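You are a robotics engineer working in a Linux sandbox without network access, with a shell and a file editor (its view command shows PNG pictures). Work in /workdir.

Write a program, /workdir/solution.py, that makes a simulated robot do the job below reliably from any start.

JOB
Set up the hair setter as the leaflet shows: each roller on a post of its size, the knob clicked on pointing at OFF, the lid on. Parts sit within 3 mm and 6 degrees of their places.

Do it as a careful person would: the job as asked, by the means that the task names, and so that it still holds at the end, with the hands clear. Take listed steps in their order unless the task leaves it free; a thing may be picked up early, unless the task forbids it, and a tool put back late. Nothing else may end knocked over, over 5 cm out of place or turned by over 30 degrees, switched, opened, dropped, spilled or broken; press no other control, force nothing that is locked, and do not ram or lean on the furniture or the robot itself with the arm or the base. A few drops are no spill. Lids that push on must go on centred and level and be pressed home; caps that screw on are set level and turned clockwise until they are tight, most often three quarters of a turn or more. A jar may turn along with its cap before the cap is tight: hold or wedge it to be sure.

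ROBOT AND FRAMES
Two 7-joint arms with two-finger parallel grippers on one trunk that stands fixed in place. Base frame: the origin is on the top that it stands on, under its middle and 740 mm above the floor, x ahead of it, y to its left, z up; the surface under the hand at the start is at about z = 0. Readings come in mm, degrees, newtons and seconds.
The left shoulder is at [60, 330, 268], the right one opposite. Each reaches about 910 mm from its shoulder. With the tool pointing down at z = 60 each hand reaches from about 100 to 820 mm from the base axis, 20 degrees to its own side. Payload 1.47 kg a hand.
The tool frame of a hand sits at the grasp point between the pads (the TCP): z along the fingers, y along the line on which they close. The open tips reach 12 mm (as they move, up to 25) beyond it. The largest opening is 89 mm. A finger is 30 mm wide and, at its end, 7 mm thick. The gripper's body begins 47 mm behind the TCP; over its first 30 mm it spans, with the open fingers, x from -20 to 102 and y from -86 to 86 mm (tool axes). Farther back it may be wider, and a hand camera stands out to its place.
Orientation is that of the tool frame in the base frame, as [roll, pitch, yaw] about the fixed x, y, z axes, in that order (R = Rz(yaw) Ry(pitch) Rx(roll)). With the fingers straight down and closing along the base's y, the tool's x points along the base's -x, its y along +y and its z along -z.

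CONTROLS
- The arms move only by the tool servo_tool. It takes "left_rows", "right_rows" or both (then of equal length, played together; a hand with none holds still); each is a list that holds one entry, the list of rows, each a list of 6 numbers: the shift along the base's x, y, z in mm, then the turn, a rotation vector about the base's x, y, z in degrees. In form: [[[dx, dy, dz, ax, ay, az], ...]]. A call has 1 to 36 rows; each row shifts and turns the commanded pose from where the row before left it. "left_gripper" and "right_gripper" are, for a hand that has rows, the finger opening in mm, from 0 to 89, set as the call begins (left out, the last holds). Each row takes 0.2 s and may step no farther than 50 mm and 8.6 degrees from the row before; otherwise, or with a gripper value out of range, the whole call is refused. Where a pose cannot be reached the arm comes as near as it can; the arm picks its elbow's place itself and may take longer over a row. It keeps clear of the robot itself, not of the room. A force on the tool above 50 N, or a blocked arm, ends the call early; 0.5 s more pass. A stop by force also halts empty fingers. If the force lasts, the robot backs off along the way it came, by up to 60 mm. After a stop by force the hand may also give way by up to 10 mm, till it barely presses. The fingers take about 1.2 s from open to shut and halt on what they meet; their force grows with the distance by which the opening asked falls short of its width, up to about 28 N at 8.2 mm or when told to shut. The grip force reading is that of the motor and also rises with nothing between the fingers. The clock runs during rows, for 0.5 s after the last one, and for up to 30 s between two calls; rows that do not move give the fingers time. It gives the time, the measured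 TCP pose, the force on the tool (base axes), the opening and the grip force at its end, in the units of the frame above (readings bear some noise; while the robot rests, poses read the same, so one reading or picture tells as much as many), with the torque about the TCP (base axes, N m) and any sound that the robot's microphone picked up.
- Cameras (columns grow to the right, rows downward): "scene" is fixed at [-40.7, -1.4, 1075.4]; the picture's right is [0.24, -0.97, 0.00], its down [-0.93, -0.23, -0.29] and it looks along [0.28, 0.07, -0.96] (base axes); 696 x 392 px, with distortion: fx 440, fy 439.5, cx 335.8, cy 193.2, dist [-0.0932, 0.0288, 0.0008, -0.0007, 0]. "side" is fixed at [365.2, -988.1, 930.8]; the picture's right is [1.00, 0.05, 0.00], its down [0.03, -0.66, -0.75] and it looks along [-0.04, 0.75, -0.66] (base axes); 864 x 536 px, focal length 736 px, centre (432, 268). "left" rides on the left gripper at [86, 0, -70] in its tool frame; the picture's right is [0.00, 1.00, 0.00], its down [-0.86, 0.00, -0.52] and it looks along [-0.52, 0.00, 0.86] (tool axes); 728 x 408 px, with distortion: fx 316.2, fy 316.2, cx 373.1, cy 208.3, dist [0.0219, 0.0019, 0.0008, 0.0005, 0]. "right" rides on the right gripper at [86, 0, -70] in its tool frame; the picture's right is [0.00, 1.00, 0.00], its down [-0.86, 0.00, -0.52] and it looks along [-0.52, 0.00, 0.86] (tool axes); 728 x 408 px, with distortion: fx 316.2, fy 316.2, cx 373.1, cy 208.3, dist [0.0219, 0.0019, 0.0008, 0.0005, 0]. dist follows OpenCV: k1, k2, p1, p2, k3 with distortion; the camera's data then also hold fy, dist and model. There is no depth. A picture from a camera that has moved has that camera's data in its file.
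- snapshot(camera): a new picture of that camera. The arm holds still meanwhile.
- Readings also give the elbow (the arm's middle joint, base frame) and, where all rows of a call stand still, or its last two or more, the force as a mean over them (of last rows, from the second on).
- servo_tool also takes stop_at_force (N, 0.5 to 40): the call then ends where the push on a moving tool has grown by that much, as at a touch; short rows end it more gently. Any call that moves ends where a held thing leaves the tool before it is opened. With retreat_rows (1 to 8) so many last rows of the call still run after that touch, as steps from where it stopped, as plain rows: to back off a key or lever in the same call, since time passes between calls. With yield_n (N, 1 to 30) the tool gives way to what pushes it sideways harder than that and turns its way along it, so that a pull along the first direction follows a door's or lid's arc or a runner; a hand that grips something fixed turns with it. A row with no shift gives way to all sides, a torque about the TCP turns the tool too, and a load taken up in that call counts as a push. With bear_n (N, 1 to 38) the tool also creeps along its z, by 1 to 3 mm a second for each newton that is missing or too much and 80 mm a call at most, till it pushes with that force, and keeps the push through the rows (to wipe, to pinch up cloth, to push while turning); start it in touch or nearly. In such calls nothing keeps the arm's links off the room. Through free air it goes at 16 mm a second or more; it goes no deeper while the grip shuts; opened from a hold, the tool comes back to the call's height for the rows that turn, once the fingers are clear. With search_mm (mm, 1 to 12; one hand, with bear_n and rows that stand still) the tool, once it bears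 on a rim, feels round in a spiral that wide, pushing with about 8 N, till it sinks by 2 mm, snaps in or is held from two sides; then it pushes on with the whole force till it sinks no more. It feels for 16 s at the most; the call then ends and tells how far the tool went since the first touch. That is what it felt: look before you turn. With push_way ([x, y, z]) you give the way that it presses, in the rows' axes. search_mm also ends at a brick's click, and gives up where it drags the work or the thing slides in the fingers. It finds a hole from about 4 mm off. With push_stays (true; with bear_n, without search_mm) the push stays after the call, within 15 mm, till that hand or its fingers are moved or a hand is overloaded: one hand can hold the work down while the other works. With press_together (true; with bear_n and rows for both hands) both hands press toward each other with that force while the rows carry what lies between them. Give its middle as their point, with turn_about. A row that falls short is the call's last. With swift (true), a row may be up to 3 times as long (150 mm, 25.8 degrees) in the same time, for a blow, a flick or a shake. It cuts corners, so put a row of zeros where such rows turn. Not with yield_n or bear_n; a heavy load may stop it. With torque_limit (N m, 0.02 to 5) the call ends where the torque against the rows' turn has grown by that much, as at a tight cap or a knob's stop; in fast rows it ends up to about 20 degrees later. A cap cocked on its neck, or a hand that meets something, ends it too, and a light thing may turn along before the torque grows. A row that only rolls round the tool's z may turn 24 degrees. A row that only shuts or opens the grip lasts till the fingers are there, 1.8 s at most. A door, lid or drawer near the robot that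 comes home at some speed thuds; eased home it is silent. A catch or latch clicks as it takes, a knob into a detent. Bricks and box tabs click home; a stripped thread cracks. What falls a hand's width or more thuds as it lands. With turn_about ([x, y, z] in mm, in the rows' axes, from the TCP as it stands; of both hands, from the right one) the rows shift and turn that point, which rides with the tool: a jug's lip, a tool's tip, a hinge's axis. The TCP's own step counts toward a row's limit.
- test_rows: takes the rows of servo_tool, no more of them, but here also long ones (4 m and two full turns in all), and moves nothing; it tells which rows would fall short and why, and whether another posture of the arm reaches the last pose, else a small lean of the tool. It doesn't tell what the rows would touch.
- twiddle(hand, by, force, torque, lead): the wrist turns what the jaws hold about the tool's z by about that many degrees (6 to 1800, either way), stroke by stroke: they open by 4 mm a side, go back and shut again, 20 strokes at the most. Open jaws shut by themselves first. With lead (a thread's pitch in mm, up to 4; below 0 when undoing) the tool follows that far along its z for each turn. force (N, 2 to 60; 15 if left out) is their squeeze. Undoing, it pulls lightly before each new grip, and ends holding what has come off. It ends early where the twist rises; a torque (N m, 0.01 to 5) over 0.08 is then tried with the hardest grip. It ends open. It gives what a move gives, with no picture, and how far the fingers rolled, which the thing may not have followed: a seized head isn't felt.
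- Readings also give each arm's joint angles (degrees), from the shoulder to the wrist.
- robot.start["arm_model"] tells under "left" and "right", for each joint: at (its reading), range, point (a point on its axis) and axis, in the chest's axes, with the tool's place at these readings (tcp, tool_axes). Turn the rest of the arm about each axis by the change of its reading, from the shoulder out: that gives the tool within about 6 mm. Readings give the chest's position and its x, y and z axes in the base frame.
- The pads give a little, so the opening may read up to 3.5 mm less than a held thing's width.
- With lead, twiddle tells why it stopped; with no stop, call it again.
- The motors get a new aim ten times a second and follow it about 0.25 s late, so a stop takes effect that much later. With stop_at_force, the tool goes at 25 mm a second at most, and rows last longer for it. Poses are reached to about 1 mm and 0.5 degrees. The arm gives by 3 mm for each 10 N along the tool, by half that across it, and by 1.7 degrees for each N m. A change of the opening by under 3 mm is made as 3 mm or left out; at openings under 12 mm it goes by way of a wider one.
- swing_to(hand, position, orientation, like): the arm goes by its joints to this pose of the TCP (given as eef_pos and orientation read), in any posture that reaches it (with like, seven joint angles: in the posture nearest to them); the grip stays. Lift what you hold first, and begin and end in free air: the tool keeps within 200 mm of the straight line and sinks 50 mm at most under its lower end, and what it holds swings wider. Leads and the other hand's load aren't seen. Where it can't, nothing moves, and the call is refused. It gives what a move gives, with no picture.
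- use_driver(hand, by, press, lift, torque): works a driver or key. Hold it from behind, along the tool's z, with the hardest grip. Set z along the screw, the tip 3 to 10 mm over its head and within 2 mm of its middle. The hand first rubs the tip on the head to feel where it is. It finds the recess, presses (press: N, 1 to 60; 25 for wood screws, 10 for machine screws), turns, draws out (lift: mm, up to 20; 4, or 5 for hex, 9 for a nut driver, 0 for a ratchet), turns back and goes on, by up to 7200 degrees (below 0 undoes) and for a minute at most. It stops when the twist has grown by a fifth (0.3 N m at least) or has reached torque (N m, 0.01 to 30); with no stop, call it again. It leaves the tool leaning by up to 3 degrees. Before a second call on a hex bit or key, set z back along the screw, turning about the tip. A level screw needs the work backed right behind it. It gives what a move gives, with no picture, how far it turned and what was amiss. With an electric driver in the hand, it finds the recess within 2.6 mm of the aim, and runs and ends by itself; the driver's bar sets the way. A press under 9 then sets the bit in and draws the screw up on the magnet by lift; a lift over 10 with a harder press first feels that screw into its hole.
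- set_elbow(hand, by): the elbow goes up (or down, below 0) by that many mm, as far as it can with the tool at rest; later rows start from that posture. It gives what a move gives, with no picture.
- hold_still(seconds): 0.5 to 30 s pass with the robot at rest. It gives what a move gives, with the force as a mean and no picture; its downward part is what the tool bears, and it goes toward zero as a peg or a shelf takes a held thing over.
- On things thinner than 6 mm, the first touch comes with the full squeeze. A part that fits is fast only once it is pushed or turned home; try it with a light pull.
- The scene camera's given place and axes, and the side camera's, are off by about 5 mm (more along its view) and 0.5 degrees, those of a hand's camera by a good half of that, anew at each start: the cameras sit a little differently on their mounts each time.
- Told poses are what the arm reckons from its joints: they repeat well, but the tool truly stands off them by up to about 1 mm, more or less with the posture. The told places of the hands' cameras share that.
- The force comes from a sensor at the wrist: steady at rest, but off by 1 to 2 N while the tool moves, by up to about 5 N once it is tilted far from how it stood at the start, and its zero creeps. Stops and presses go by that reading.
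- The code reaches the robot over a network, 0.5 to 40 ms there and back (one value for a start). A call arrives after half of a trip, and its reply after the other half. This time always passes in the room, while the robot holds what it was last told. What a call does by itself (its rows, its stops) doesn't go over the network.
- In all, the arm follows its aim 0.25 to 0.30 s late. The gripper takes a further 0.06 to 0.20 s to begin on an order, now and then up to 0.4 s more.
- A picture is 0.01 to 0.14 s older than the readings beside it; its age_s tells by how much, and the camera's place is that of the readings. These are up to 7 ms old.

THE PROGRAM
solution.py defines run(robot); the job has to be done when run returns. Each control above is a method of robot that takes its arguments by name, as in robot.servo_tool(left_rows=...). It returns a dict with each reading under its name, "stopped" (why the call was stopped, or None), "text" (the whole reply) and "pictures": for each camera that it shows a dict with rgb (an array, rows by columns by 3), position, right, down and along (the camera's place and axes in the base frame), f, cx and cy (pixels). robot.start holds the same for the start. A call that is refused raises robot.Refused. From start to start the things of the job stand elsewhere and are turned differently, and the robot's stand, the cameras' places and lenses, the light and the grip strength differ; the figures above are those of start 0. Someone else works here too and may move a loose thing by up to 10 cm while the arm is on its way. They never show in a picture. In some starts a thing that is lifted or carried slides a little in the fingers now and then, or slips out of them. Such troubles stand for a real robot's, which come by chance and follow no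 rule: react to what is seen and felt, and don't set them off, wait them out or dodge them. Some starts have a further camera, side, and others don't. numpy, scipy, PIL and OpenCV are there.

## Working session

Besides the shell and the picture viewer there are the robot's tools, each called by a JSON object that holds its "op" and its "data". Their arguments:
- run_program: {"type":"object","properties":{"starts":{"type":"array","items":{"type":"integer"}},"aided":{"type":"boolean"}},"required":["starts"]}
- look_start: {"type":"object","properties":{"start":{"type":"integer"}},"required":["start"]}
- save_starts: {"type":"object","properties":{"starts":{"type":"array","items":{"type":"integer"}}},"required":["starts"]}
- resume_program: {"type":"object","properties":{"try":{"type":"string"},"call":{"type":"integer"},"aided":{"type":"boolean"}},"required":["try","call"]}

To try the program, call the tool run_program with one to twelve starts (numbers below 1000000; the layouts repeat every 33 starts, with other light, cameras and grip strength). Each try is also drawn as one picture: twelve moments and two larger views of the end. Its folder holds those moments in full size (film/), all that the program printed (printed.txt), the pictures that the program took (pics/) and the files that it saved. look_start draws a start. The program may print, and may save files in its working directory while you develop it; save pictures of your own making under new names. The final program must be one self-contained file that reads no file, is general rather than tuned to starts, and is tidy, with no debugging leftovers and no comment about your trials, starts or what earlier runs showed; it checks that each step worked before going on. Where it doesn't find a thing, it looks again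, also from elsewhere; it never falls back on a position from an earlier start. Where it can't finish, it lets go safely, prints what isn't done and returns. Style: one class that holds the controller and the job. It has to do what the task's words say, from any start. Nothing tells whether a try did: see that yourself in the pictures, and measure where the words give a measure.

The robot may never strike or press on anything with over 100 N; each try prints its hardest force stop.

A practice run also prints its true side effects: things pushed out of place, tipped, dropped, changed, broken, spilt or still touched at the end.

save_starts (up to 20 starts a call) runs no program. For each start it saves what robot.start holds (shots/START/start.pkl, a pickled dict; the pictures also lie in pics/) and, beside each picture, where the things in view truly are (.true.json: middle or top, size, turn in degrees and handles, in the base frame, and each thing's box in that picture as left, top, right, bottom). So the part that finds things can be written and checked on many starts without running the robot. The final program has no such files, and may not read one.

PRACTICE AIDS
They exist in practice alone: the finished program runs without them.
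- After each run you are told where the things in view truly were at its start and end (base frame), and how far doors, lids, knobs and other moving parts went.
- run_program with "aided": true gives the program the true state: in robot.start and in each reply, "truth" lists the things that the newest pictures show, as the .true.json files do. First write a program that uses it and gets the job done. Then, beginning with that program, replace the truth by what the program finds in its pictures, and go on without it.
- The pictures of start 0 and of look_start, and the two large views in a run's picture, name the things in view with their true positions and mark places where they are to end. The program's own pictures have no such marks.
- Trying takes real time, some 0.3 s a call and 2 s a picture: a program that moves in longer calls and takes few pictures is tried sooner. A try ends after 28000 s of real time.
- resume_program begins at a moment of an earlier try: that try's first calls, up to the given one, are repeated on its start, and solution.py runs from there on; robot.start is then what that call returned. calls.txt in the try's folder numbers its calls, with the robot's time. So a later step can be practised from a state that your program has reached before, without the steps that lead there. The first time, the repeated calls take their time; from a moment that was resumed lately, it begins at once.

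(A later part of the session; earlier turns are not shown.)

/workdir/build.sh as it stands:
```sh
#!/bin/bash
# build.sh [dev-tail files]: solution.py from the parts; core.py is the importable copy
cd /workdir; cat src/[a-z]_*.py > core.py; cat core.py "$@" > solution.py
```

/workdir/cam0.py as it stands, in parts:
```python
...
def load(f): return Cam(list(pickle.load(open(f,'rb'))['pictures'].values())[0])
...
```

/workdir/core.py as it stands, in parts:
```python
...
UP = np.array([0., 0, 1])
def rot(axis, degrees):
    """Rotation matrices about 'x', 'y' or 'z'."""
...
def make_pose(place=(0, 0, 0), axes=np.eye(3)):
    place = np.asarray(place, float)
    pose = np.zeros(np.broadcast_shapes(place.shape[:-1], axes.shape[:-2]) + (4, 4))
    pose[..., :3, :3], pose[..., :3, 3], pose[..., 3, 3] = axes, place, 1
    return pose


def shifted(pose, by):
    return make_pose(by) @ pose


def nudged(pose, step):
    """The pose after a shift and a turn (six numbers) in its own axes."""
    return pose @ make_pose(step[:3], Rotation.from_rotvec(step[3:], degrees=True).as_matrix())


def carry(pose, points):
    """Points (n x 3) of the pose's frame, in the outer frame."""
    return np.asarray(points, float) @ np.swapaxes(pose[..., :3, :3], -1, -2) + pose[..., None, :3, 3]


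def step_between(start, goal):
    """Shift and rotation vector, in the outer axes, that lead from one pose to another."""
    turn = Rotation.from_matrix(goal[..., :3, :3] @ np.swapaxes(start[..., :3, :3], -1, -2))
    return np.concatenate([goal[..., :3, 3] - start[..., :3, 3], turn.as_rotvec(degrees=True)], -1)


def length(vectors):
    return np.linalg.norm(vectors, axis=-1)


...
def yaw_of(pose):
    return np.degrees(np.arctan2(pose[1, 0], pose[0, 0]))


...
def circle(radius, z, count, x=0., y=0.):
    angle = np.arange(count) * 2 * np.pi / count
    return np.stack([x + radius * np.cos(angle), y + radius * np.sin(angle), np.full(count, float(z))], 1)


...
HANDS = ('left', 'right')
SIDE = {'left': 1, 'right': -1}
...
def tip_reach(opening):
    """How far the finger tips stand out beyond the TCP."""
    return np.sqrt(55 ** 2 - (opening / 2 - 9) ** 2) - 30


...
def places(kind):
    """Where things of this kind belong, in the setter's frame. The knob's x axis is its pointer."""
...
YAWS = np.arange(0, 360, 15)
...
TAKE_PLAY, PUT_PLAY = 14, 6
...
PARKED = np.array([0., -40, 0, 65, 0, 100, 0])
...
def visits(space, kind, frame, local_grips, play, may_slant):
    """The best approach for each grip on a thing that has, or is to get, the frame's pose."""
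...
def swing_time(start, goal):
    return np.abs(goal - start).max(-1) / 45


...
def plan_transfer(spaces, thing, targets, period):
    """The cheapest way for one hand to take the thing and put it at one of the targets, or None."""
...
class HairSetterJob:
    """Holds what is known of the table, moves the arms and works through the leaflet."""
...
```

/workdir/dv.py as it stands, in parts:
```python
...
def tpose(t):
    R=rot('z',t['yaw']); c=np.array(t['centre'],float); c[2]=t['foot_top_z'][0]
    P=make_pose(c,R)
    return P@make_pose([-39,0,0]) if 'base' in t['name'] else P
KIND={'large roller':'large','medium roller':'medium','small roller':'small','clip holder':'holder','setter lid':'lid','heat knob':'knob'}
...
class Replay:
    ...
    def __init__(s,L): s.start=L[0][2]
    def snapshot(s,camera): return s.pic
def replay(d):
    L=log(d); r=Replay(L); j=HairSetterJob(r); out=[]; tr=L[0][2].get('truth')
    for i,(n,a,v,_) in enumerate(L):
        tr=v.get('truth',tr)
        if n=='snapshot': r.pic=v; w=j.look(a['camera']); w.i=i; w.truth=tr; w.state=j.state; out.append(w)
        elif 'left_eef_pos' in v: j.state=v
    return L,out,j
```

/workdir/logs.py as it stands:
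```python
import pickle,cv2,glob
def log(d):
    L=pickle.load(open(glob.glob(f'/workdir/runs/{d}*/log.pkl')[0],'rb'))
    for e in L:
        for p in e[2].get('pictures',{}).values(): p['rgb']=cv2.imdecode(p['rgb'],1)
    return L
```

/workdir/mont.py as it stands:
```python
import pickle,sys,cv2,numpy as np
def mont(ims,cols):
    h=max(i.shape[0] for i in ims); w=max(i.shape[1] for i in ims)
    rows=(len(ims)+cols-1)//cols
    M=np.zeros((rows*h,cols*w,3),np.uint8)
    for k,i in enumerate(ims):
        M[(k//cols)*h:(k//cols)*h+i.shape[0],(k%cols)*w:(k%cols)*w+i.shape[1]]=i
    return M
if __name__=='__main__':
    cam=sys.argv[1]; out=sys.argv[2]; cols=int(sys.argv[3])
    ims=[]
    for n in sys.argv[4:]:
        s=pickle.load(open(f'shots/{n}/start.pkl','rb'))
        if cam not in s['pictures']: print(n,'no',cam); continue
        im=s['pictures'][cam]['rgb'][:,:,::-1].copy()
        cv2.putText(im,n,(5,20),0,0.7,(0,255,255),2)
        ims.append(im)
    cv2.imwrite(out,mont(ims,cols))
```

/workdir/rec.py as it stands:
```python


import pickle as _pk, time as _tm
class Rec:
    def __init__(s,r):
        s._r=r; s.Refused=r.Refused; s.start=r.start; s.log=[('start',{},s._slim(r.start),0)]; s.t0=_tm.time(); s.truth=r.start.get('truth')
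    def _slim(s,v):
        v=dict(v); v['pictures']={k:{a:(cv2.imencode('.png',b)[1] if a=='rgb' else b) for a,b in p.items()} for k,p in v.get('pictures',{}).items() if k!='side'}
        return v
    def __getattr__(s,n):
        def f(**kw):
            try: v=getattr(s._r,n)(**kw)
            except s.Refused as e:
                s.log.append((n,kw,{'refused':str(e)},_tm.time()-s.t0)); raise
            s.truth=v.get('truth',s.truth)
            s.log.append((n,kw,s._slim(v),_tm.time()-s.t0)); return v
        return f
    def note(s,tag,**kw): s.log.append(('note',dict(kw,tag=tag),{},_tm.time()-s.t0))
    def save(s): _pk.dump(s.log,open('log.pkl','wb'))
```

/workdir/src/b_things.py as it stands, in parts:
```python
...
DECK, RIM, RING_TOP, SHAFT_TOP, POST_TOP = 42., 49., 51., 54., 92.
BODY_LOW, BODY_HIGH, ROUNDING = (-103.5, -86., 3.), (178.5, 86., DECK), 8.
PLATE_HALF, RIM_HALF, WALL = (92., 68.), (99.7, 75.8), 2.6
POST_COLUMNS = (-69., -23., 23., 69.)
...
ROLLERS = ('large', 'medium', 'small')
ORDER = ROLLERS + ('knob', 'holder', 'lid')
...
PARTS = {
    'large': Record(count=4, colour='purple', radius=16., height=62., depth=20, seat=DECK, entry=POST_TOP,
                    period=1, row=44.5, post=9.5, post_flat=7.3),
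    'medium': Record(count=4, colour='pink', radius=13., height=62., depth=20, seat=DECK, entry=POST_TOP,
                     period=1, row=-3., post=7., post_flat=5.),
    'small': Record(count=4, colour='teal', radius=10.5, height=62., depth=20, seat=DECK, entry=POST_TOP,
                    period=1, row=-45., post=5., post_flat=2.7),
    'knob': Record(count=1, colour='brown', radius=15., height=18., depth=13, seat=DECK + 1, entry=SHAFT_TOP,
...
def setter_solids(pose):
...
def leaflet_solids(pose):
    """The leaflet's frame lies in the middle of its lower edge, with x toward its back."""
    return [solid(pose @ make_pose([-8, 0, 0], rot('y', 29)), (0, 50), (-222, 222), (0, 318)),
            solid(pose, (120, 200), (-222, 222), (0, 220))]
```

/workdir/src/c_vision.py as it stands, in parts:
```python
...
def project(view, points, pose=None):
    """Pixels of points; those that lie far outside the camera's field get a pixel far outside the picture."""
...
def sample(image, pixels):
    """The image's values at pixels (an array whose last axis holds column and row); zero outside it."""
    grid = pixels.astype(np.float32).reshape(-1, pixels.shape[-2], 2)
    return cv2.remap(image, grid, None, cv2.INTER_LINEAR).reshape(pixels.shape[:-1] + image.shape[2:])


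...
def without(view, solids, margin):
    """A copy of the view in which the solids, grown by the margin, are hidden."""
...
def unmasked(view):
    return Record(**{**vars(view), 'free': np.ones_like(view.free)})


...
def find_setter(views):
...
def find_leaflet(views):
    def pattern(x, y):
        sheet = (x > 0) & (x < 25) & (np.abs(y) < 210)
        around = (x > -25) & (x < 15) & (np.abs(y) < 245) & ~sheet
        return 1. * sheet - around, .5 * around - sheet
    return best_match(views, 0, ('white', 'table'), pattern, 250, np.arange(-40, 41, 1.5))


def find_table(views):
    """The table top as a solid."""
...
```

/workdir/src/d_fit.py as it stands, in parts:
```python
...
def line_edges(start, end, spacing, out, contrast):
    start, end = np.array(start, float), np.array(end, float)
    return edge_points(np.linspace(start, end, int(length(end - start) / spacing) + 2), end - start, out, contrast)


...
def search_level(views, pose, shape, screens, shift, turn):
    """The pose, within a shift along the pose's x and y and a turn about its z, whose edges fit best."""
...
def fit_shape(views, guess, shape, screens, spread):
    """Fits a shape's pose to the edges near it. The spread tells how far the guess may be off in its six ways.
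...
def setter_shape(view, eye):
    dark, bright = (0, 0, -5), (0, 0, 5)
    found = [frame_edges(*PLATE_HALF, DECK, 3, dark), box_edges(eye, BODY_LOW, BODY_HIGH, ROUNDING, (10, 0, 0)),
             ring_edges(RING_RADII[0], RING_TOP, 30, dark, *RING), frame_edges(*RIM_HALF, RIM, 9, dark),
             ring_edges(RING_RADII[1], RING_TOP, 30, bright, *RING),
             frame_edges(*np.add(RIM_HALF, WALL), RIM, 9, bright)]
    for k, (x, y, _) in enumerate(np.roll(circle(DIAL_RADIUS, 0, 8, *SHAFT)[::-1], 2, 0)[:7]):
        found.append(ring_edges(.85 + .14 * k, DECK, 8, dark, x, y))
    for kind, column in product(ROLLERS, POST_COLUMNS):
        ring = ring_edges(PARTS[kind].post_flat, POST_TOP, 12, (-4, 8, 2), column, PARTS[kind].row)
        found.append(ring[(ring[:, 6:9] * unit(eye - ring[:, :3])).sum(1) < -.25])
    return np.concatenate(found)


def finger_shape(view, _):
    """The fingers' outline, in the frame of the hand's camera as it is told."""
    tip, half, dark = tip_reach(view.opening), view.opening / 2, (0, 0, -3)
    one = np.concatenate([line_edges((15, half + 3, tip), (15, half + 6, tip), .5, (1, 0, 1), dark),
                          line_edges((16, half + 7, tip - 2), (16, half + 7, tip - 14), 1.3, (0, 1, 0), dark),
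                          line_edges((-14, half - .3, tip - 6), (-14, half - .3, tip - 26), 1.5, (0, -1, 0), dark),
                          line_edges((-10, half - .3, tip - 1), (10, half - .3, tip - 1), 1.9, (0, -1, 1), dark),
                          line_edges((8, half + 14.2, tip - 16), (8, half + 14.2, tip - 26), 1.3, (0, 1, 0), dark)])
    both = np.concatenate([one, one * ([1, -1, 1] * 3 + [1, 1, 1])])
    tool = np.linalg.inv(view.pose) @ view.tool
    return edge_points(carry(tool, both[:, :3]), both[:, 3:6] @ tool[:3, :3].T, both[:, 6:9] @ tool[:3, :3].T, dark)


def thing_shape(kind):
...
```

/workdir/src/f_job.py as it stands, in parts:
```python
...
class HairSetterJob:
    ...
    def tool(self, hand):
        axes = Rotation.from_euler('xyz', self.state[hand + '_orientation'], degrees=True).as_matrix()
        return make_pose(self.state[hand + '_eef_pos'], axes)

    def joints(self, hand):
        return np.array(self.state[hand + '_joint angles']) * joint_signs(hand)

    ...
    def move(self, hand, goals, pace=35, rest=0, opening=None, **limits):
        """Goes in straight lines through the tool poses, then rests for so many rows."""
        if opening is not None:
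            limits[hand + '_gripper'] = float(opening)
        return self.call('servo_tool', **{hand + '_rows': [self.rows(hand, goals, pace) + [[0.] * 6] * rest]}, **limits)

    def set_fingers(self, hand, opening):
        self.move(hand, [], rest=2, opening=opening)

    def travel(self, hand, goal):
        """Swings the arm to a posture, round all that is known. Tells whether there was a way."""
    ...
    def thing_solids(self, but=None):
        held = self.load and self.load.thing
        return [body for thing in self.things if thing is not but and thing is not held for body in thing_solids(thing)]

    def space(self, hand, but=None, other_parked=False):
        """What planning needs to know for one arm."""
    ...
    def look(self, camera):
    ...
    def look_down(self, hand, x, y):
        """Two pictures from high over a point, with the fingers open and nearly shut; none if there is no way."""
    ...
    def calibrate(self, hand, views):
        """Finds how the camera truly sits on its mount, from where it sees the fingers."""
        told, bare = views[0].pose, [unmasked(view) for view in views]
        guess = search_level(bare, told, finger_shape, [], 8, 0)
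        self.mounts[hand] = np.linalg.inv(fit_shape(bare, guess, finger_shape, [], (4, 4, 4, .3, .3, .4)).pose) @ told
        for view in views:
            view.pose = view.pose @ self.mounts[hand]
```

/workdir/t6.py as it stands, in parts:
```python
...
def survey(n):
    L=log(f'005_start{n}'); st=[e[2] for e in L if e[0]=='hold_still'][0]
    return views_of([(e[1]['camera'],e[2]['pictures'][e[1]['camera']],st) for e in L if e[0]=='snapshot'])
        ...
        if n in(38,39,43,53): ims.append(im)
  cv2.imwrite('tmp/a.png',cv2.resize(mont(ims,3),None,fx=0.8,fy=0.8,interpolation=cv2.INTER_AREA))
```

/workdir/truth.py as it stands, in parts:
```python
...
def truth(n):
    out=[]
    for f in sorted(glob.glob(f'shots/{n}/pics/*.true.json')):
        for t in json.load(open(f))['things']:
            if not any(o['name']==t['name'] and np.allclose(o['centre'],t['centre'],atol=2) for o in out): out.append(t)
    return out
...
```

```bash
cd /workdir && python - <<'E'
s=open('src/d_fit.py').read()
a=s.index("    one = np.concatenate"); b=s.index("    both = ")
s=s[:a]+'''    lines = [((15, 3, -1.1), (15, 6, -1.1), .5, (1, 0, 1)), ((16, 7, -2), (16, 7, -14), 1.3, (0, 1, 0)),
             ((-14.6, .1, -6), (-14.6, .1, -26), 1.5, (0, -1, 0)), ((-10, .1, -.9), (10, .1, -.9), 1.9, (0, -1, 1)),
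             ((8, 13.9, -16), (8, 13.9, -26), 1.3, (0, 1, 0))]
    one = np.concatenate([line_edges(*line, dark) for line in lines])
    one[:, 1:3] += view.opening / 2, tip_reach(view.opening)
'''+s[b:]
s=s.replace("    tip, half, dark = tip_reach(view.opening), view.opening / 2, (0, 0, -3)\n","    dark = (0, 0, -3)\n").replace('.85 + .14 * k, DECK,','1.1 + .1 * k, DECK + .4,')
open('src/d_fit.py','w').write(s)
s=open('src/b_things.py').read()
s=s.replace('row=44.5','row=44.').replace('post_flat=7.3','post_flat=7.2').replace('post_flat=5.','post_flat=4.9').replace('post_flat=2.7','post_flat=2.6').replace('(92., 68.), (99.7, 75.8), 2.6','(91.9, 67.9), (99.6, 75.7), 2.4')
open('src/b_things.py','w').write(s)
s=open('src/f_job.py').read()
a=s.index("        told, bare = "); b=s.index("        for view in views:\n            view.pose = view.pose @ self.mounts[hand]")
s=s[:a]+'''        told, bare, spread = views[0].pose, [unmasked(view) for view in views], (6, 6, 6, .2, .2, .4)
        pose = search_level(bare[1:], told, finger_shape, [], 11, 0)
        for some in (bare[1:], bare):
            pose = fit_shape(some, make_pose(pose[:3, 3], told[:3, :3]), finger_shape, [], spread).pose
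        self.mounts[hand] = np.linalg.inv(pose) @ told
'''+s[b:]
s+='''    def survey(self):
        views = [view for hand in HANDS for view in self.look_down(hand, 300, 250 * SIDE[hand])]
        self.table, (self.leaflet, _) = find_table(views), find_leaflet(views)
        views = [without(view, leaflet_solids(self.leaflet), 0) for view in views]
        self.setter = find_setter(views)[0]
        self.setter = self.fit_setter(views, 9).pose
        self.things = find_things(views, self.table, setter_solids(self.setter), {kind: PARTS[kind].count for kind in ORDER})

    def fit_setter(self, views, shift):
        screens = setter_solids(self.setter)[1:] + self.thing_solids()
        level = make_pose(self.setter[:3, 3] * [1, 1, 0], rot('z', yaw_of(self.setter)))
        guess = search_level(views, level, setter_shape, screens, shift, shift // 3)
        return fit_shape(views, guess, setter_shape, screens, (2, 2, 1, .3, .3, 1))

    def fit_thing(self, views, thing):
        return fit_standing(views, thing, setter_solids(self.setter) + self.thing_solids(thing))

    def fit_load(self, view):
        hand, thing = self.load.hand, self.load.thing
        return fit_held(view, thing.kind, self.load.held)

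    # ------------------------------------------------------------ taking and putting

    def take(self, thing, plan):
        hand, path, part = plan.hand, plan.take.path, PARTS[thing.kind]
        planned = thing.pose
        self.travel(HANDS[hand == 'left'], PARKED)
        self.set_fingers(hand, 2 * part.radius + TAKE_PLAY)
        self.travel(hand, plan.take.joints)
        for stops in (path[-1:], path[4:2:-1]):
            self.move(hand, shifted(stops, (thing.pose - planned)[:3, 3]), rest=1)
            thing.pose = self.fit_thing([self.look(hand)], thing).pose
        path = shifted(path, (thing.pose - planned)[:3, 3])
        self.move(hand, path[(3, 0),], stop_at_force=4)
        self.set_fingers(hand, 2 * part.radius - 10)
        self.load = Record(hand=hand, thing=thing, held=np.linalg.inv(self.tool(hand)) @ thing.pose)
        self.look(hand)
        self.move(hand, path[(4, 7),], rest=1)
        self.look(hand)

    def put(self, place):
        hand, thing = self.load.hand, self.load.thing
        part = PARTS[thing.kind]
        turns = make_pose(axes=rot('z', YAWS[YAWS % part.period == 0]))
        ways = visits(self.space(hand), thing.kind, self.setter @ place, turns @ np.linalg.inv(self.load.held), PUT_PLAY, False)
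        way, turn = min([pair for pair in zip(ways, turns) if pair[0]],
                        key=lambda pair: pair[0].cost + 3 * swing_time(self.joints(hand), pair[0].joints))
        self.travel(hand, way.joints)

        def goal(height):
            level = make_pose((self.setter @ place)[:3, 3], rot('z', yaw_of(self.setter @ place)))
            return shifted(level @ turn @ np.linalg.inv(self.load.held), UP * height)
        for stops in ([], [70 if thing.kind in ROLLERS + ('lid',) else 30]):
            self.move(hand, [goal(height) for height in stops], rest=1)
            self.setter = self.fit_setter([self.look(hand)], 4).pose
        self.seat(hand, thing, goal)
        self.set_fingers(hand, 2 * part.radius + PUT_PLAY)
        self.load, thing.pose = None, self.setter @ place
        self.move(hand, [shifted(self.tool(hand), UP * 35), way.path[-1]], rest=1)
        self.look(hand)

'''
open('src/f_job.py','w').write(s)
s=open('src/d_fit.py').read()
s+='''def turned_to_mark(views, kind, pose):
    """Turns a knob's pose till its x axis lies on the white pointer."""
    if kind != 'knob':
        return pose
    spokes = np.stack([circle(radius, PARTS[kind].height, 120) for radius in range(4, 13)])
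    total = 0
    for view in views:
        pixels = project(view, carry(pose, spokes))
        light = sample(view.channels, pixels)[..., 2]
        beside = np.maximum(np.roll(light, 9, 1), np.roll(light, -9, 1))
        total = total + ((light - beside) * sample(view.free, pixels)).sum(0)
    return pose @ make_pose(axes=rot('z', 3 * total.argmax()))


def fit_standing(views, thing, screens):
    """Fits an upright thing near where it is thought to be."""
    shape = thing_shape(thing.kind)
    guess = make_pose(thing.pose[:3, 3] * [1, 1, 0], rot('z', yaw_of(thing.pose)))
    guess = turned_to_mark(views, thing.kind, search_level(views, guess, shape, screens, 7, 3 * (thing.kind == 'lid')))
    return fit_shape(views, guess, shape, screens, (2, 2, .5, .05, .05, 4))


def find_things(views, table, screens, counts):
    """Finds so many upright things of each kind."""
    things, rest = [], [without(view, screens, 3) for view in views]
    for kind in ROLLERS + ('holder', 'lid', 'knob'):
        found = [Record(kind=kind, pose=pose, score=score)
                 for pose, score in find_standing(views if kind in ROLLERS else rest, kind, table, counts[kind])]
        for thing in found if kind == 'lid' else []:
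            fits = [fit_shape(views, nudged(thing.pose, [0, 0, 0, 0, 0, yaw]), thing_shape(kind), screens,
                              (4, 4, .5, .05, .05, 4)) for yaw in range(0, 180, 6)]
            thing.pose = max(fits, key=lambda fit: fit.count).pose
        rest = [without(view, [body for thing in found for body in thing_solids(thing)], 4) for view in rest]
        things += found
    for thing in things:
        others = [body for other in things if other is not thing for body in thing_solids(other)]
        thing.fit = fit_standing(views, thing, screens + others)
        thing.pose = thing.fit.pose
    return things


'''
open('src/d_fit.py','w').write(s)
E
./build.sh; cat > t7.py <<'E'
from dv import *; from truth import *
import sys,time
for d in sys.argv[1:]:
    L,W,j=replay(d); n=int(d.split('start')[1]); V=W[:4]; t0=time.time()
    for k,h in enumerate(HANDS): j.calibrate(h,V[2*k:2*k+2])
    j.look_down=lambda h,x,y:[v for v in V if v.camera==h]
    j.survey(); tr=truth(n%33); print(d,step_between(tpose(tr[[('base' in t['name']) for t in tr].index(True)]),j.setter),'%.1fs'%(time.time()-t0)); out=[]
    for t in j.things:
        T=min([tpose(x) for x in tr if KIND.get(x['name'])==t.kind],key=lambda T:length((T-t.pose)[:3,3])); e=step_between(T,t.pose)
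        out.append(f'{t.kind[:2]} {length(e[:2]):.1f} {t.score:.2f} {t.fit.share:.2f}'+('' if t.kind in ROLLERS else f' yaw {e[5]:.1f}'))
    print('  '+' | '.join(out))
E
python t7.py 008_start{0,41,46,48}
```

```text
008_start0 [-1.55 -3.91  1.89 -0.01 -0.05  0.03] 6.1s
  la 2.7 0.80 0.96 | la 1.5 0.79 0.82 | la 3.7 0.76 0.82 | la 3.6 0.73 0.79 | me 2.1 0.81 0.80 | me 2.8 0.79 0.98 | me 4.0 0.79 0.76 | me 1.9 0.76 0.81 | sm 3.6 0.72 0.87 | sm 2.7 0.66 0.84 | sm 5.0 0.63 0.76 | sm 2.5 0.63 0.81 | ho 3.6 0.50 0.70 yaw 65.0 | li 0.9 1.05 0.90 yaw -0.1 | kn 1.7 0.81 0.62 yaw -143.2
008_start41 [ 4.24 -3.34  0.22 -0.1  -0.46 -0.32] 5.9s
  la 3.8 0.80 1.00 | la 3.0 0.79 0.94 | la 3.9 0.78 0.82 | la 4.6 0.77 0.95 | me 3.7 0.80 0.96 | me 4.7 0.80 0.92 | me 3.3 0.76 0.88 | me 3.0 0.74 0.84 | sm 4.5 0.72 0.94 | sm 4.9 0.71 1.00 | sm 3.8 0.65 0.88 | sm 4.1 0.64 0.87 | ho 5.7 0.35 1.00 yaw 178.0 | li 4.2 1.14 0.89 yaw 0.5 | kn 3.7 0.77 0.84 yaw 93.3
008_start46 [ 2.33  2.04 -4.2   0.03 -0.31 -0.01] 5.8s
  la 1.2 0.77 0.93 | la 2.0 0.76 0.99 | la 1.6 0.76 0.91 | la 2.1 0.72 0.98 | me 1.2 0.83 1.00 | me 1.4 0.81 0.95 | me 1.4 0.80 0.94 | me 1.4 0.78 0.96 | sm 3.1 0.74 0.98 | sm 1.7 0.71 1.00 | sm 2.0 0.70 0.94 | sm 2.0 0.70 0.96 | ho 2.1 0.46 0.97 yaw -149.0 | li 3.2 1.15 0.81 yaw -0.4 | kn 2.6 0.71 0.78 yaw 89.9
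008_start48 [-0.47  2.83 -1.51  0.14 -0.02  0.34] 6.3s
  la 0.3 0.81 1.00 | la 1.2 0.80 0.93 | la 0.9 0.78 0.95 | la 0.7 0.78 0.99 | me 0.2 0.85 0.96 | me 0.5 0.85 1.00 | me 0.5 0.83 1.00 | me 0.3 0.83 1.00 | sm 0.2 0.73 1.00 | sm 0.6 0.68 1.00 | sm 0.9 0.67 0.94 | sm 0.1 0.67 1.00 | ho 0.9 0.56 1.00 yaw -132.0 | li 1.2 1.05 0.92 yaw -0.3 | kn 0.7 0.86 0.95 yaw 86.1
```

```bash
cd /workdir && cat > ex_tail.py <<'E'
class Ex(HairSetterJob):
    def rep(s,h,tag,g=None):
        L=s.state; t=s.load.thing if s.load else None
        tt=min([x for x in s.robot.truth if t.kind in x['name']],key=lambda x:length(np.array(x['centre'])-L[h+'_eef_pos']),default={}) if t else {}
        print('  ',tag,'' if g is None else step_between(g,s.tool(h))[:3].round(1),'F',L[h+'_wrist_force'],'op',L[h+'_opening'],L[h+'_grip_force'],(L['stopped'] or '')[:25],{k:v for k,v in L.items() if 'sound' in k or 'heard' in k},tt.get('centre'),tt.get('yaw'),tt.get('tilt'))
    def seat(s,h,thing,goal):
        off=np.r_[s.offs.pop(0),0]; s.rep(h,'pre',goal(0))
        g=lambda z:shifted(goal(z),off)
        s.move(h,[g(s.tool(h)[2,3]-goal(0)[2,3]-8),g(-4)],stop_at_force=5); s.rep(h,'down %s'%off[:2],goal(0))
        if s.tool(h)[2,3]-goal(0)[2,3]>1.5 or thing.kind=='lid':
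            s.look(h)
            s.move(h,[],rest=5,bear_n=20 if thing.kind in('knob','lid') else 10,**({} if thing.kind=='lid' else dict(search_mm=5,push_way=[0,0,-1]))); s.rep(h,'search',goal(0)); print('     ',[l for l in s.state['text'].split('\n') if not l.startswith(('left','right','chest','t:'))])
        s.look(h)
def run(robot):
    robot=Rec(robot); j=Ex(robot)
    j.offs=[(0,0),(1.5,0),(0,3),(-4.5,0),(0,0),(2,0),(0,0),(2,0),(0,-3.5),(0,0),(0,0),(0,0)]
    try:
        for h in HANDS: j.move(h,[shifted(j.tool(h),UP*(420-j.tool(h)[2,3]))])
        j.survey()
        for kind in ORDER:
            free=places(kind)
            for t in [t for t in j.things if t.kind==kind][:{'medium':2,'small':3}.get(kind,4)]:
                T=[j.setter@p for p in free]
                p=plan_transfer([j.space(h,t,True) for h in HANDS],t,T,PARTS[kind].period); k=[x is p.target for x in T].index(True)
                print(kind,t.pose[:2,3].round(),p.hand,p.tilt,j.state['t'])
                j.take(t,p); j.put(free.pop(k))
    finally: robot.save()
E
./build.sh rec.py ex_tail.py
```

```text
(no output)
```

{"op": "run_program", "data": {"starts": [41], "aided": true}}

```text
start 41: the program ran to its end; ended at 387 s after 287 calls; force stops 0; side effects: none; picture: runs/009_start41/film.png
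truly, at the start (base frame, mm): hair setter base middle [301.0, -109.0, 46.0], turned 5.0 degrees; large roller middle [430.0, 101.0, 31.0], turned -2.0 degrees; large roller middle [346.0, 275.0, 31.0], turned 75.0 degrees; large roller middle [223.0, 97.0, 31.0], turned -74.0 degrees; large roller middle [209.0, 371.0, 31.0], turned 165.0 degrees; medium roller middle [62.0, 175.0, 31.0], turned -68.0 degrees; medium roller middle [282.0, 38.0, 31.0], turned -82.0 degrees; medium roller middle [203.0, 143.0, 31.0], turned 7.0 degrees; medium roller middle [212.0, 265.0, 31.0], turned -58.0 degrees; small roller middle [191.0, 37.0, 31.0], turned 10.0 degrees; small roller middle [544.0, 168.0, 31.0], turned 125.0 degrees; small roller middle [263.0, 163.0, 31.0], turned 139.0 degrees; small roller middle [367.0, 46.0, 31.0], turned -102.0 degrees; clip holder middle [182.0, -472.0, 21.0], turned -178.0 degrees; setter lid middle [384.0, -440.0, 48.0], turned 90.0 degrees; heat knob middle [261.0, -246.0, 9.0], turned 70.0 degrees
truly, at the end (base frame, mm): hair setter base middle [300.0, -109.0, 46.0], turned 5.0 degrees; large roller middle [238.0, -69.0, 73.0], turned -11.0 degrees; large roller middle [192.0, -74.0, 73.0], turned 5.0 degrees; large roller middle [284.0, -66.0, 73.0], turned -129.0 degrees; large roller middle [330.0, -61.0, 73.0], turned 169.0 degrees; medium roller middle [62.0, 175.0, 31.0], turned -68.0 degrees; medium roller middle [196.0, -121.0, 73.0], turned -78.0 degrees; medium roller middle [203.0, 143.0, 31.0], turned 7.0 degrees; medium roller middle [333.0, -108.0, 73.0], turned -53.0 degrees; small roller middle [337.0, -150.0, 73.0], turned 46.0 degrees; small roller middle [246.0, -158.0, 73.0], turned 24.0 degrees; small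 roller middle [263.0, 163.0, 31.0], turned 139.0 degrees; small roller middle [291.0, -154.0, 73.0], turned -143.0 degrees; clip holder middle [399.0, -60.0, 63.0], turned -169.0 degrees; setter lid middle [264.0, -111.0, 90.0], turned -175.0 degrees; heat knob middle [406.0, -140.0, 53.0], turned 2.0 degrees
368.  42.] right 0 199.6
   pre [-0.4  0.8 69.7] F [0.1, -0.4, -0.4] op 20.3 25.0  {} [291.0, -152.0, 144.0] -142.0 0
   down [0 0] [ 0.5 -0.2 -1.3] F [-0.1, -0.6, 0.1] op 20.3 25.2 stopped in row 3 (right h {} [292.0, -153.0, 73.0] -142.0 0
small [546. 164.] left 0 222.8
   pre [ 0.2 -0.3 70. ] F [-0.3, 0.2, -0.3] op 20.8 25.3  {} [246.0, -158.0, 144.0] 25.0 1
   down [2 0] [ 1.5 -0.2 -0.9] F [-1.4, -0.1, 0.5] op 20.8 24.9 stopped in row 3 (left ha {} [246.0, -158.0, 73.0] 26.0 1
small [192.  34.] left 0 252.0
   pre [-0.5 -0.1 70.3] F [-0.3, 0.0, -0.3] op 20.8 24.9  {} [337.0, -149.0, 144.0] 45.0 0
   down [ 0.  -3.5] [ 0.2 -3.9 47.2] F [-0.4, -0.2, -0.3] op 20.8 25.3 stopped in row 2 (left ha {} [337.0, -152.0, 121.0] 46.0 3
   search [ 0.5  0.5 -0.5] F [-0.6, 0.3, 0.4] op 20.8 24.3 stopped in row 5 (left ha {} [338.0, -149.0, 73.0] 47.0 1
      ['the left tool went since the first touch: [-0.2, 3.4, -27.4]', 'head pan, tilt: [-5.5, 64.1]', 'stopped in row 5 (left hand): it sank and bears again, or is held from two sides; the commanded pose is now the measured one']
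knob [ 262. -249.] left 0 278.9
   pre [ 0.1  0.  28.9] F [-0.5, -0.3, 0.0] op 29.6 24.5  {} [407.0, -138.0, 81.0] 3.0 0
   down [0 0] [0.7 0.6 8. ] F [-0.5, -0.4, -0.4] op 29.6 24.3 stopped in row 2 (left ha {} [407.0, -138.0, 60.0] 3.0 0
   search [-0.5  1.1  0.4] F [-1.3, 0.6, 2.1] op 29.6 23.7 stopped in row 5 (left ha {} [406.0, -138.0, 53.0] 3.0 1
      ['the left tool went since the first touch: [-1.0, 0.7, 0.2]', 'head pan, tilt: [-5.5, 64.1]', 'stopped in row 5 (left hand): it sank and bears again, or is held from two sides; the commanded pose is now the measured one']
holder [ 183. -477.] right -15 308.5
   pre [ 0.8  0.3 29.3] F [0.2, -0.4, -0.7] op 48.8 22.6  {} [401.0, -59.0, 88.0] -173.0 0
   down [0 0] [-0.6  1.  11.9] F [-0.6, 0.2, 0.3] op 48.8 22.5 stopped in row 2 (right h {} [400.0, -59.0, 71.0] -173.0 0
   search [-0.8 -2.1  4.5] F [3.0, 3.9, 5.4] op 48.3 27.3  {} [400.0, -61.0, 63.0] -170.0 1
      ['the right tool went since the first touch: [-0.2, -3.1, 0.1]', 'head pan, tilt: [-5.5, 64.1]']
lid [ 386. -444.] right 0 357.7
   pre [-0.2 -0.  70. ] F [0.1, -0.4, -1.8] op 27.2 24.8  {} [267.0, -110.0, 158.0] -175.0 0
   down [0 0] [-0.2 -0.2  6.9] F [0.4, -0.4, -1.6] op 27.2 24.3 stopped in row 3 (right h {} [266.0, -110.0, 95.0] -175.0 0
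   search [-0.1  0.3  6.9] F [-7.8, -9.0, 19.0] op 27.2 24.7  {} [266.0, -110.0, 95.0] -175.0 0
      ['head pan, tilt: [-5.5, 64.1]']
```

```bash
cd /workdir && head -24 runs/009_start41/printed.txt | cut -c1-170; python - <<'E'
from dv import *
L=log('009_start41')
K=set()
for n,a,v,_ in L:
    for k in v:
        if k not in K: K.add(k); print(k,end='; ')
print()
print({v['stopped'][16:] for n,a,v,_ in L if v.get('stopped')})
print(L[-1][3])
print([v['text'] for n,a,v,_ in L if a.get('bear_n')==20][0])
E
```

```text
large [348. 273.] left 0 13.2
   pre [-0.   0.5 69.7] F [-0.1, -0.4, -0.3] op 31.7 22.8  {} [192.0, -74.0, 144.0] 5.0 0
   down [0 0] [ 0.5 -0.2 -1.4] F [-0.1, 0.2, 0.6] op 31.7 23.4 stopped in row 3 (left ha {} [192.0, -74.0, 73.0] 5.0 0
large [209. 369.] left -15 48.5
   pre [ 0.3 -0.1 69.3] F [0.3, 0.0, -0.5] op 31.2 24.9  {} [332.0, -63.0, 143.0] 170.0 0
   down [1.5 0. ] [-0.6  0.4  8.6] F [-2.3, -0.9, -1.0] op 31.2 25.2 stopped in row 3 (left ha {} [331.0, -62.0, 83.0] 170.0 0
   search [-2.1  3.  -1.1] F [0.6, -1.8, 7.4] op 31.2 24.6  {} [329.0, -60.0, 73.0] 169.0 1
      ['the left tool went since the first touch: [-1.5, 2.5, 0.0]', 'head pan, tilt: [-5.5, 64.1]']
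large [432.  97.] left 0 92.6
   pre [ 0.2  0.3 69.9] F [-0.1, -0.2, -0.6] op 32.0 24.1  {} [239.0, -69.0, 145.0] -12.0 0
   down [0 3] [-0.7  0.9 -1. ] F [-1.4, -2.7, 3.1] op 32.0 23.7  {} [238.0, -69.0, 73.0] -12.0 1
large [225.  93.] left 0 114.4
   pre [-0.4  0.4 70. ] F [-0.1, -0.1, -0.4] op 32.0 24.9  {} [284.0, -64.0, 144.0] -128.0 0
   down [-4.5  0. ] [-2.8  0.1 21.6] F [2.2, -1.2, -1.3] op 32.0 25.3 stopped in row 3 (left ha {} [282.0, -65.0, 96.0] -129.0 3
   search [-0.2 -0.5 -1.2] F [-0.3, 0.4, 0.6] op 32.0 25.0 stopped in row 5 (left ha {} [283.0, -65.0, 73.0] -129.0 0
      ['the left tool went since the first touch: [2.1, -0.1, -18.6]', 'head pan, tilt: [-5.5, 64.1]', 'stopped in row 5 (left hand): it sank and bears again, or is held 
medium [213. 262.] right 0 140.1
   pre [-0.3 -0.8 69.4] F [0.2, -0.2, -0.4] op 25.9 25.9  {} [334.0, -107.0, 144.0] -52.0 0
   down [0 0] [-0.5 -0.4 -1.5] F [0.2, -0.8, 0.1] op 25.9 25.9 stopped in row 3 (right h {} [333.0, -107.0, 73.0] -53.0 1
medium [283.  34.] right 0 168.9
   pre [ 0.1 -0.2 69.4] F [0.0, -0.5, -0.6] op 25.6 24.6  {} [196.0, -119.0, 144.0] -77.0 0
   down [2 0] [ 1.9  0.3 43.7] F [0.1, -0.2, -0.9] op 25.6 25.0 stopped in row 2 (right h {} [197.0, -120.0, 118.0] -78.0 1
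   search [-0.2 -0.9 -1.5] F [0.6, -0.5, 0.0] op 25.6 24.8 stopped in row 5 (right h {} [196.0, -120.0, 73.0] -78.0 0
      ['the right tool went since the first touch: [-1.5, -0.4, -0.3]', 'head pan, tilt: [-5.5, 64.1]', 'stopped in row 5 (right hand): it sank and bears again, or is hel
stopped; text; t; left_eef_pos; left_orientation; left_wrist_force; left_torque; left_opening; left_grip_force; left_joint angles; left_elbow; right_eef_pos; right_orientation; right_wrist_force; right_torque; right_opening; right_grip_force; right_joint angles; right_elbow; chest position; chest axes; head pan, tilt; truth; pictures; arm_model; left joints allow a turn about the tool's z of; right joints allow a turn about the tool's z of; left_mean force; right_mean force; taken; stopped in row 3 (left hand); the left tool went since the first touch; stopped in row 5 (left hand); stopped in row 3 (right hand); stopped in row 2 (right hand); the right tool went since the first touch; stopped in row 5 (right hand); stopped in row 2 (left hand); 
{" (right hand): the force on the tool changed by as much as was asked; the commanded pose now lies on the row's line, as far along as the tool got", " (left hand): the force on the tool changed by as much as was asked; the commanded pose now lies on the row's line, as far along as the tool got", ' (left hand): it sank and bears again, or is held from two sides; the commanded pose is now the measured one', ' (right hand): it sank and bears again, or is held from two sides; the commanded pose is now the measured one'}
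482.900506734848
t: 305.2
left_eef_pos: [405.6, -137.7, 73.1]
left_orientation: [-179.4, 1.3, 169.1]
left_wrist_force: [-1.3, 0.6, 2.1]
left_mean force: [-1.05, 1.04, 7.16]
left_torque: [0.11, -0.03, 0.01]
left_opening: 29.6
left_grip_force: 23.7
left_joint angles: [49.7, 30.9, 4.6, 101.8, -3.9, 46.1, -134.7]
left_elbow: [183.1, 178.1, 493.0]
right_eef_pos: [232.5, -329.7, 789.9]
right_orientation: [179.9, -54.9, 0.2]
right_wrist_force: [-0.3, -0.8, -0.3]
right_mean force: [-0.24, -0.75, -0.33]
right_torque: [0.08, -0.09, 0.14]
right_opening: 26.9
right_grip_force: 0.1
right_joint angles: [0.2, -39.9, 0.0, 65.0, -0.1, 100.1, 0.0]
right_elbow: [-88.2, -331.0, 525.9]
left joints allow a turn about the tool's z of: [70.0, -340.0]
the left tool went since the first touch: [-1.0, 0.7, 0.2]
chest position: [0.0, -0.0, 268.1]
chest axes: [[1.0, 0.0, 0.0], [0.0, 1.0, 0.0], [0.0, 0.0, 1.0]]
head pan, tilt: [-5.5, 64.1]
stopped in row 5 (left hand): it sank and bears again, or is held from two sides; the commanded pose is now the measured one
```

View /workdir/runs/009_start41/film.png

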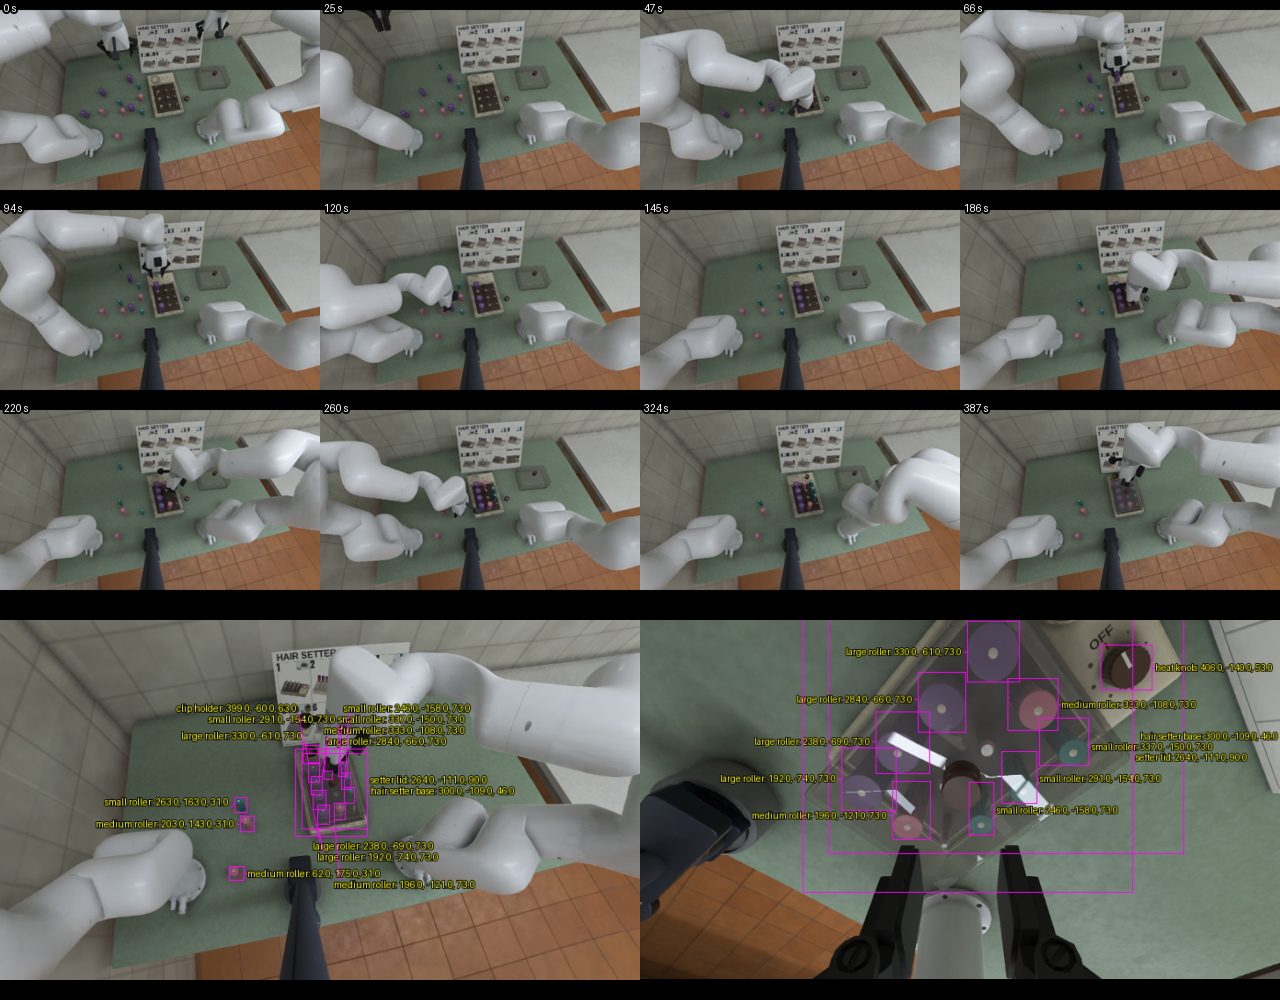

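```bash
cd /workdir && sed -i 's/\[-39,0,0\]/[-36,0,0]/' dv.py && cat > tmp/v.py <<'E'
import sys; sys.path.insert(0,'.')
from dv import *
L=log('009_start41'); S=[(i,list(v['pictures'].values())[0]['rgb']) for i,(n,a,v,_) in enumerate(L) if n=='snapshot']
print([i for i,_ in S]); print([(i,a.get('bear_n')) for i,(n,a,v,_) in enumerate(L) if 'bear_n' in a])
G=lambda im:(255*np.clip(im[:,:,::-1]/190.,0,1)**0.75).astype(np.uint8)
sel=[5,6,9,10]+[-26,-25,-22,-20]+[-17,-16,-13,-11]+[-8,-7,-4,-2]
ims=[]
for k in sel:
    im=G(S[k][1])[130:408,185:565].copy(); cv2.putText(im,str(S[k][0]),(3,15),0,.5,(0,255,255)); ims.append(im)
cv2.imwrite('tmp/a.png',mont(ims,4))
E
python tmp/v.py; sed -n '225,236p' runs/009_start41/calls.txt | cut -c1-150
```

```text
[5, 7, 10, 12, 17, 19, 22, 24, 27, 29, 31, 34, 38, 40, 43, 45, 48, 50, 52, 54, 57, 61, 63, 66, 68, 71, 73, 75, 78, 82, 84, 87, 89, 92, 94, 96, 98, 101, 108, 110, 113, 115, 118, 120, 122, 125, 129, 131, 134, 136, 139, 141, 143, 145, 148, 152, 154, 157, 159, 162, 164, 166, 169, 174, 176, 179, 181, 185, 187, 189, 192, 196, 198, 201, 203, 206, 208, 210, 212, 215, 219, 221, 224, 226, 229, 231, 233, 235, 238, 244, 246, 249, 251, 254, 256, 258, 260, 263, 268, 270, 273, 275, 278, 280, 282, 284, 287]
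[(53, 10), (97, 10), (144, 10), (211, 10), (234, 20), (259, 10), (283, 20)]
225 291.1 s servo_tool
226 291.1 s snapshot
227 293.6 s swing_to
228 294.4 s servo_tool
229 294.4 s snapshot
230 296.1 s servo_tool
231 296.1 s snapshot
232 298.1 s servo_tool
233 298.1 s snapshot
234 305.2 s servo_tool
235 305.2 s snapshot
236 306.7 s servo_tool
```

View /workdir/tmp/a.png

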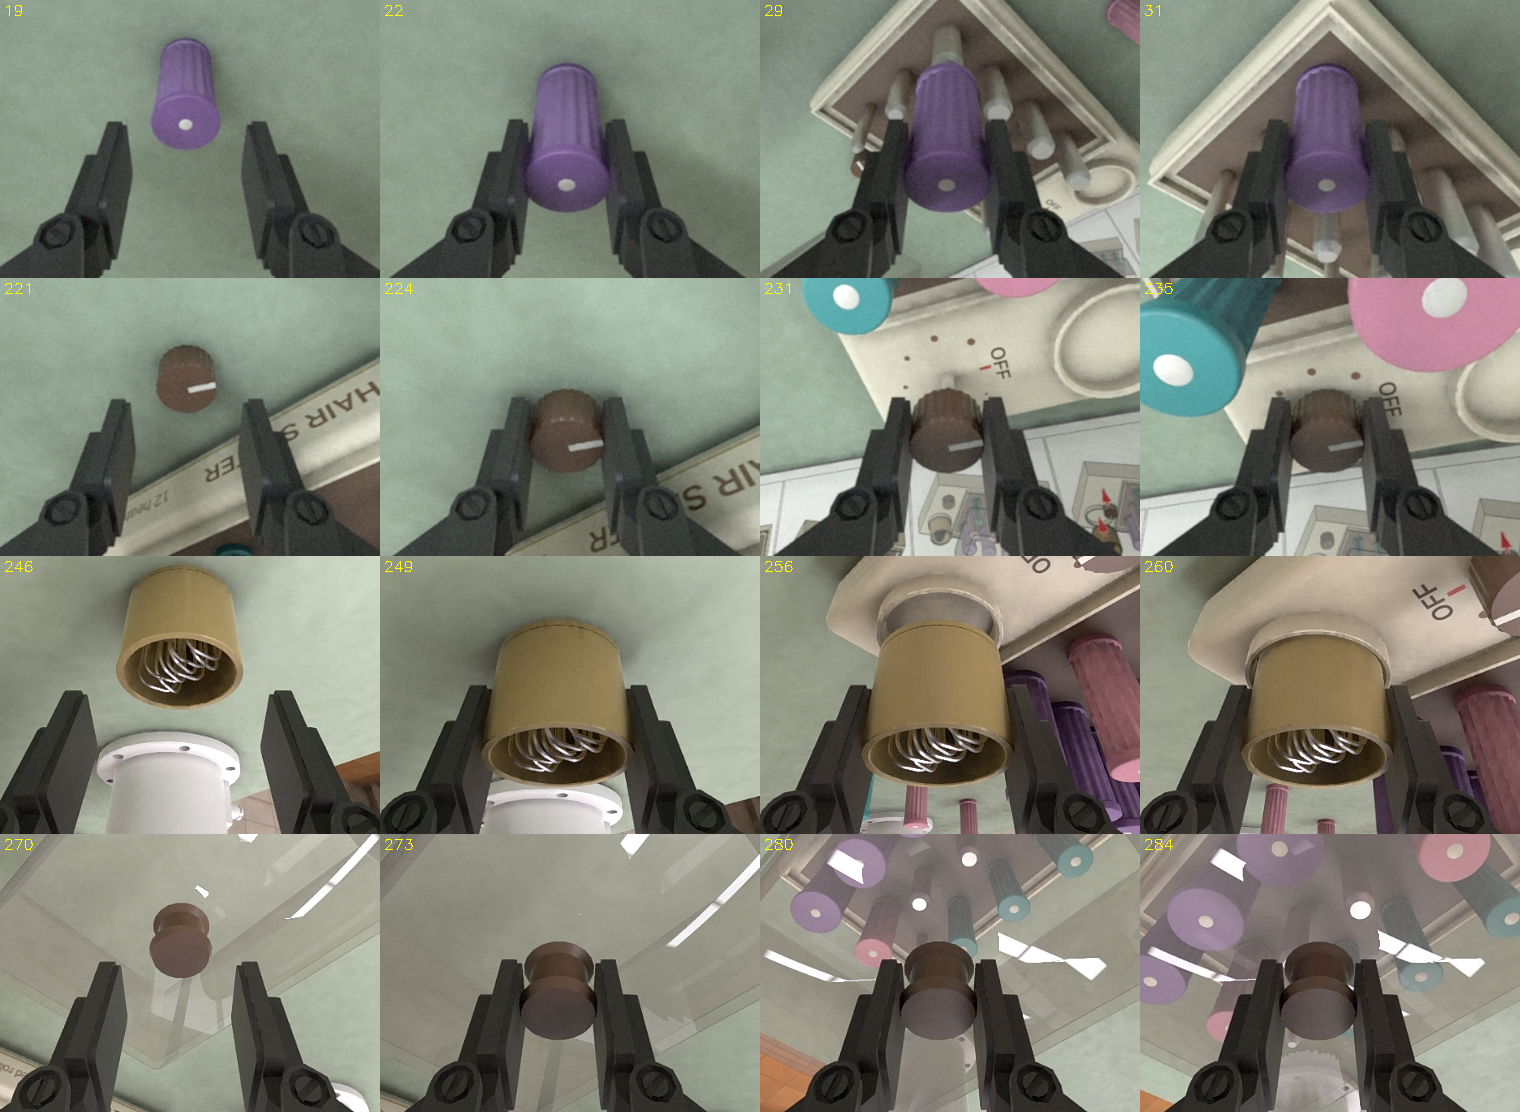

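```bash
cd /workdir && cat > ex2_tail.py <<'E'
def run(robot):
    robot=Rec(robot); j=HairSetterJob(robot); h='left'
    def rep(tag):
        L=j.state; tt=[x for x in robot.truth if 'knob' in x['name']][0]
        print(tag,L['t'],L[h+'_eef_pos'],'F',L[h+'_wrist_force'],L.get(h+'_mean force'),tt['centre'],tt['foot_top_z'],tt['yaw'],[l[:90] for l in L['text'].split('\n') if not l.startswith(('left','right','chest','t:','head'))])
    rep('0')
    for f in (6,10,15,20,28,36):
        j.move(h,[],rest=8,bear_n=f); rep(f)
    j.move(h,[shifted(j.tool(h),UP*8)],pace=1,stop_at_force=4); rep('pull4')
    j.move(h,[shifted(j.tool(h),UP*1)],rest=3); rep('up1')
    for k in range(8): j.move(h,[shifted(j.tool(h),UP*1.5)],rest=3); rep('up1.5')
    j.move(h,[shifted(j.tool(h),UP*-20)],pace=1,stop_at_force=25); rep('down')
E
./build.sh rec.py ex2_tail.py
```

```text
(no output)
```

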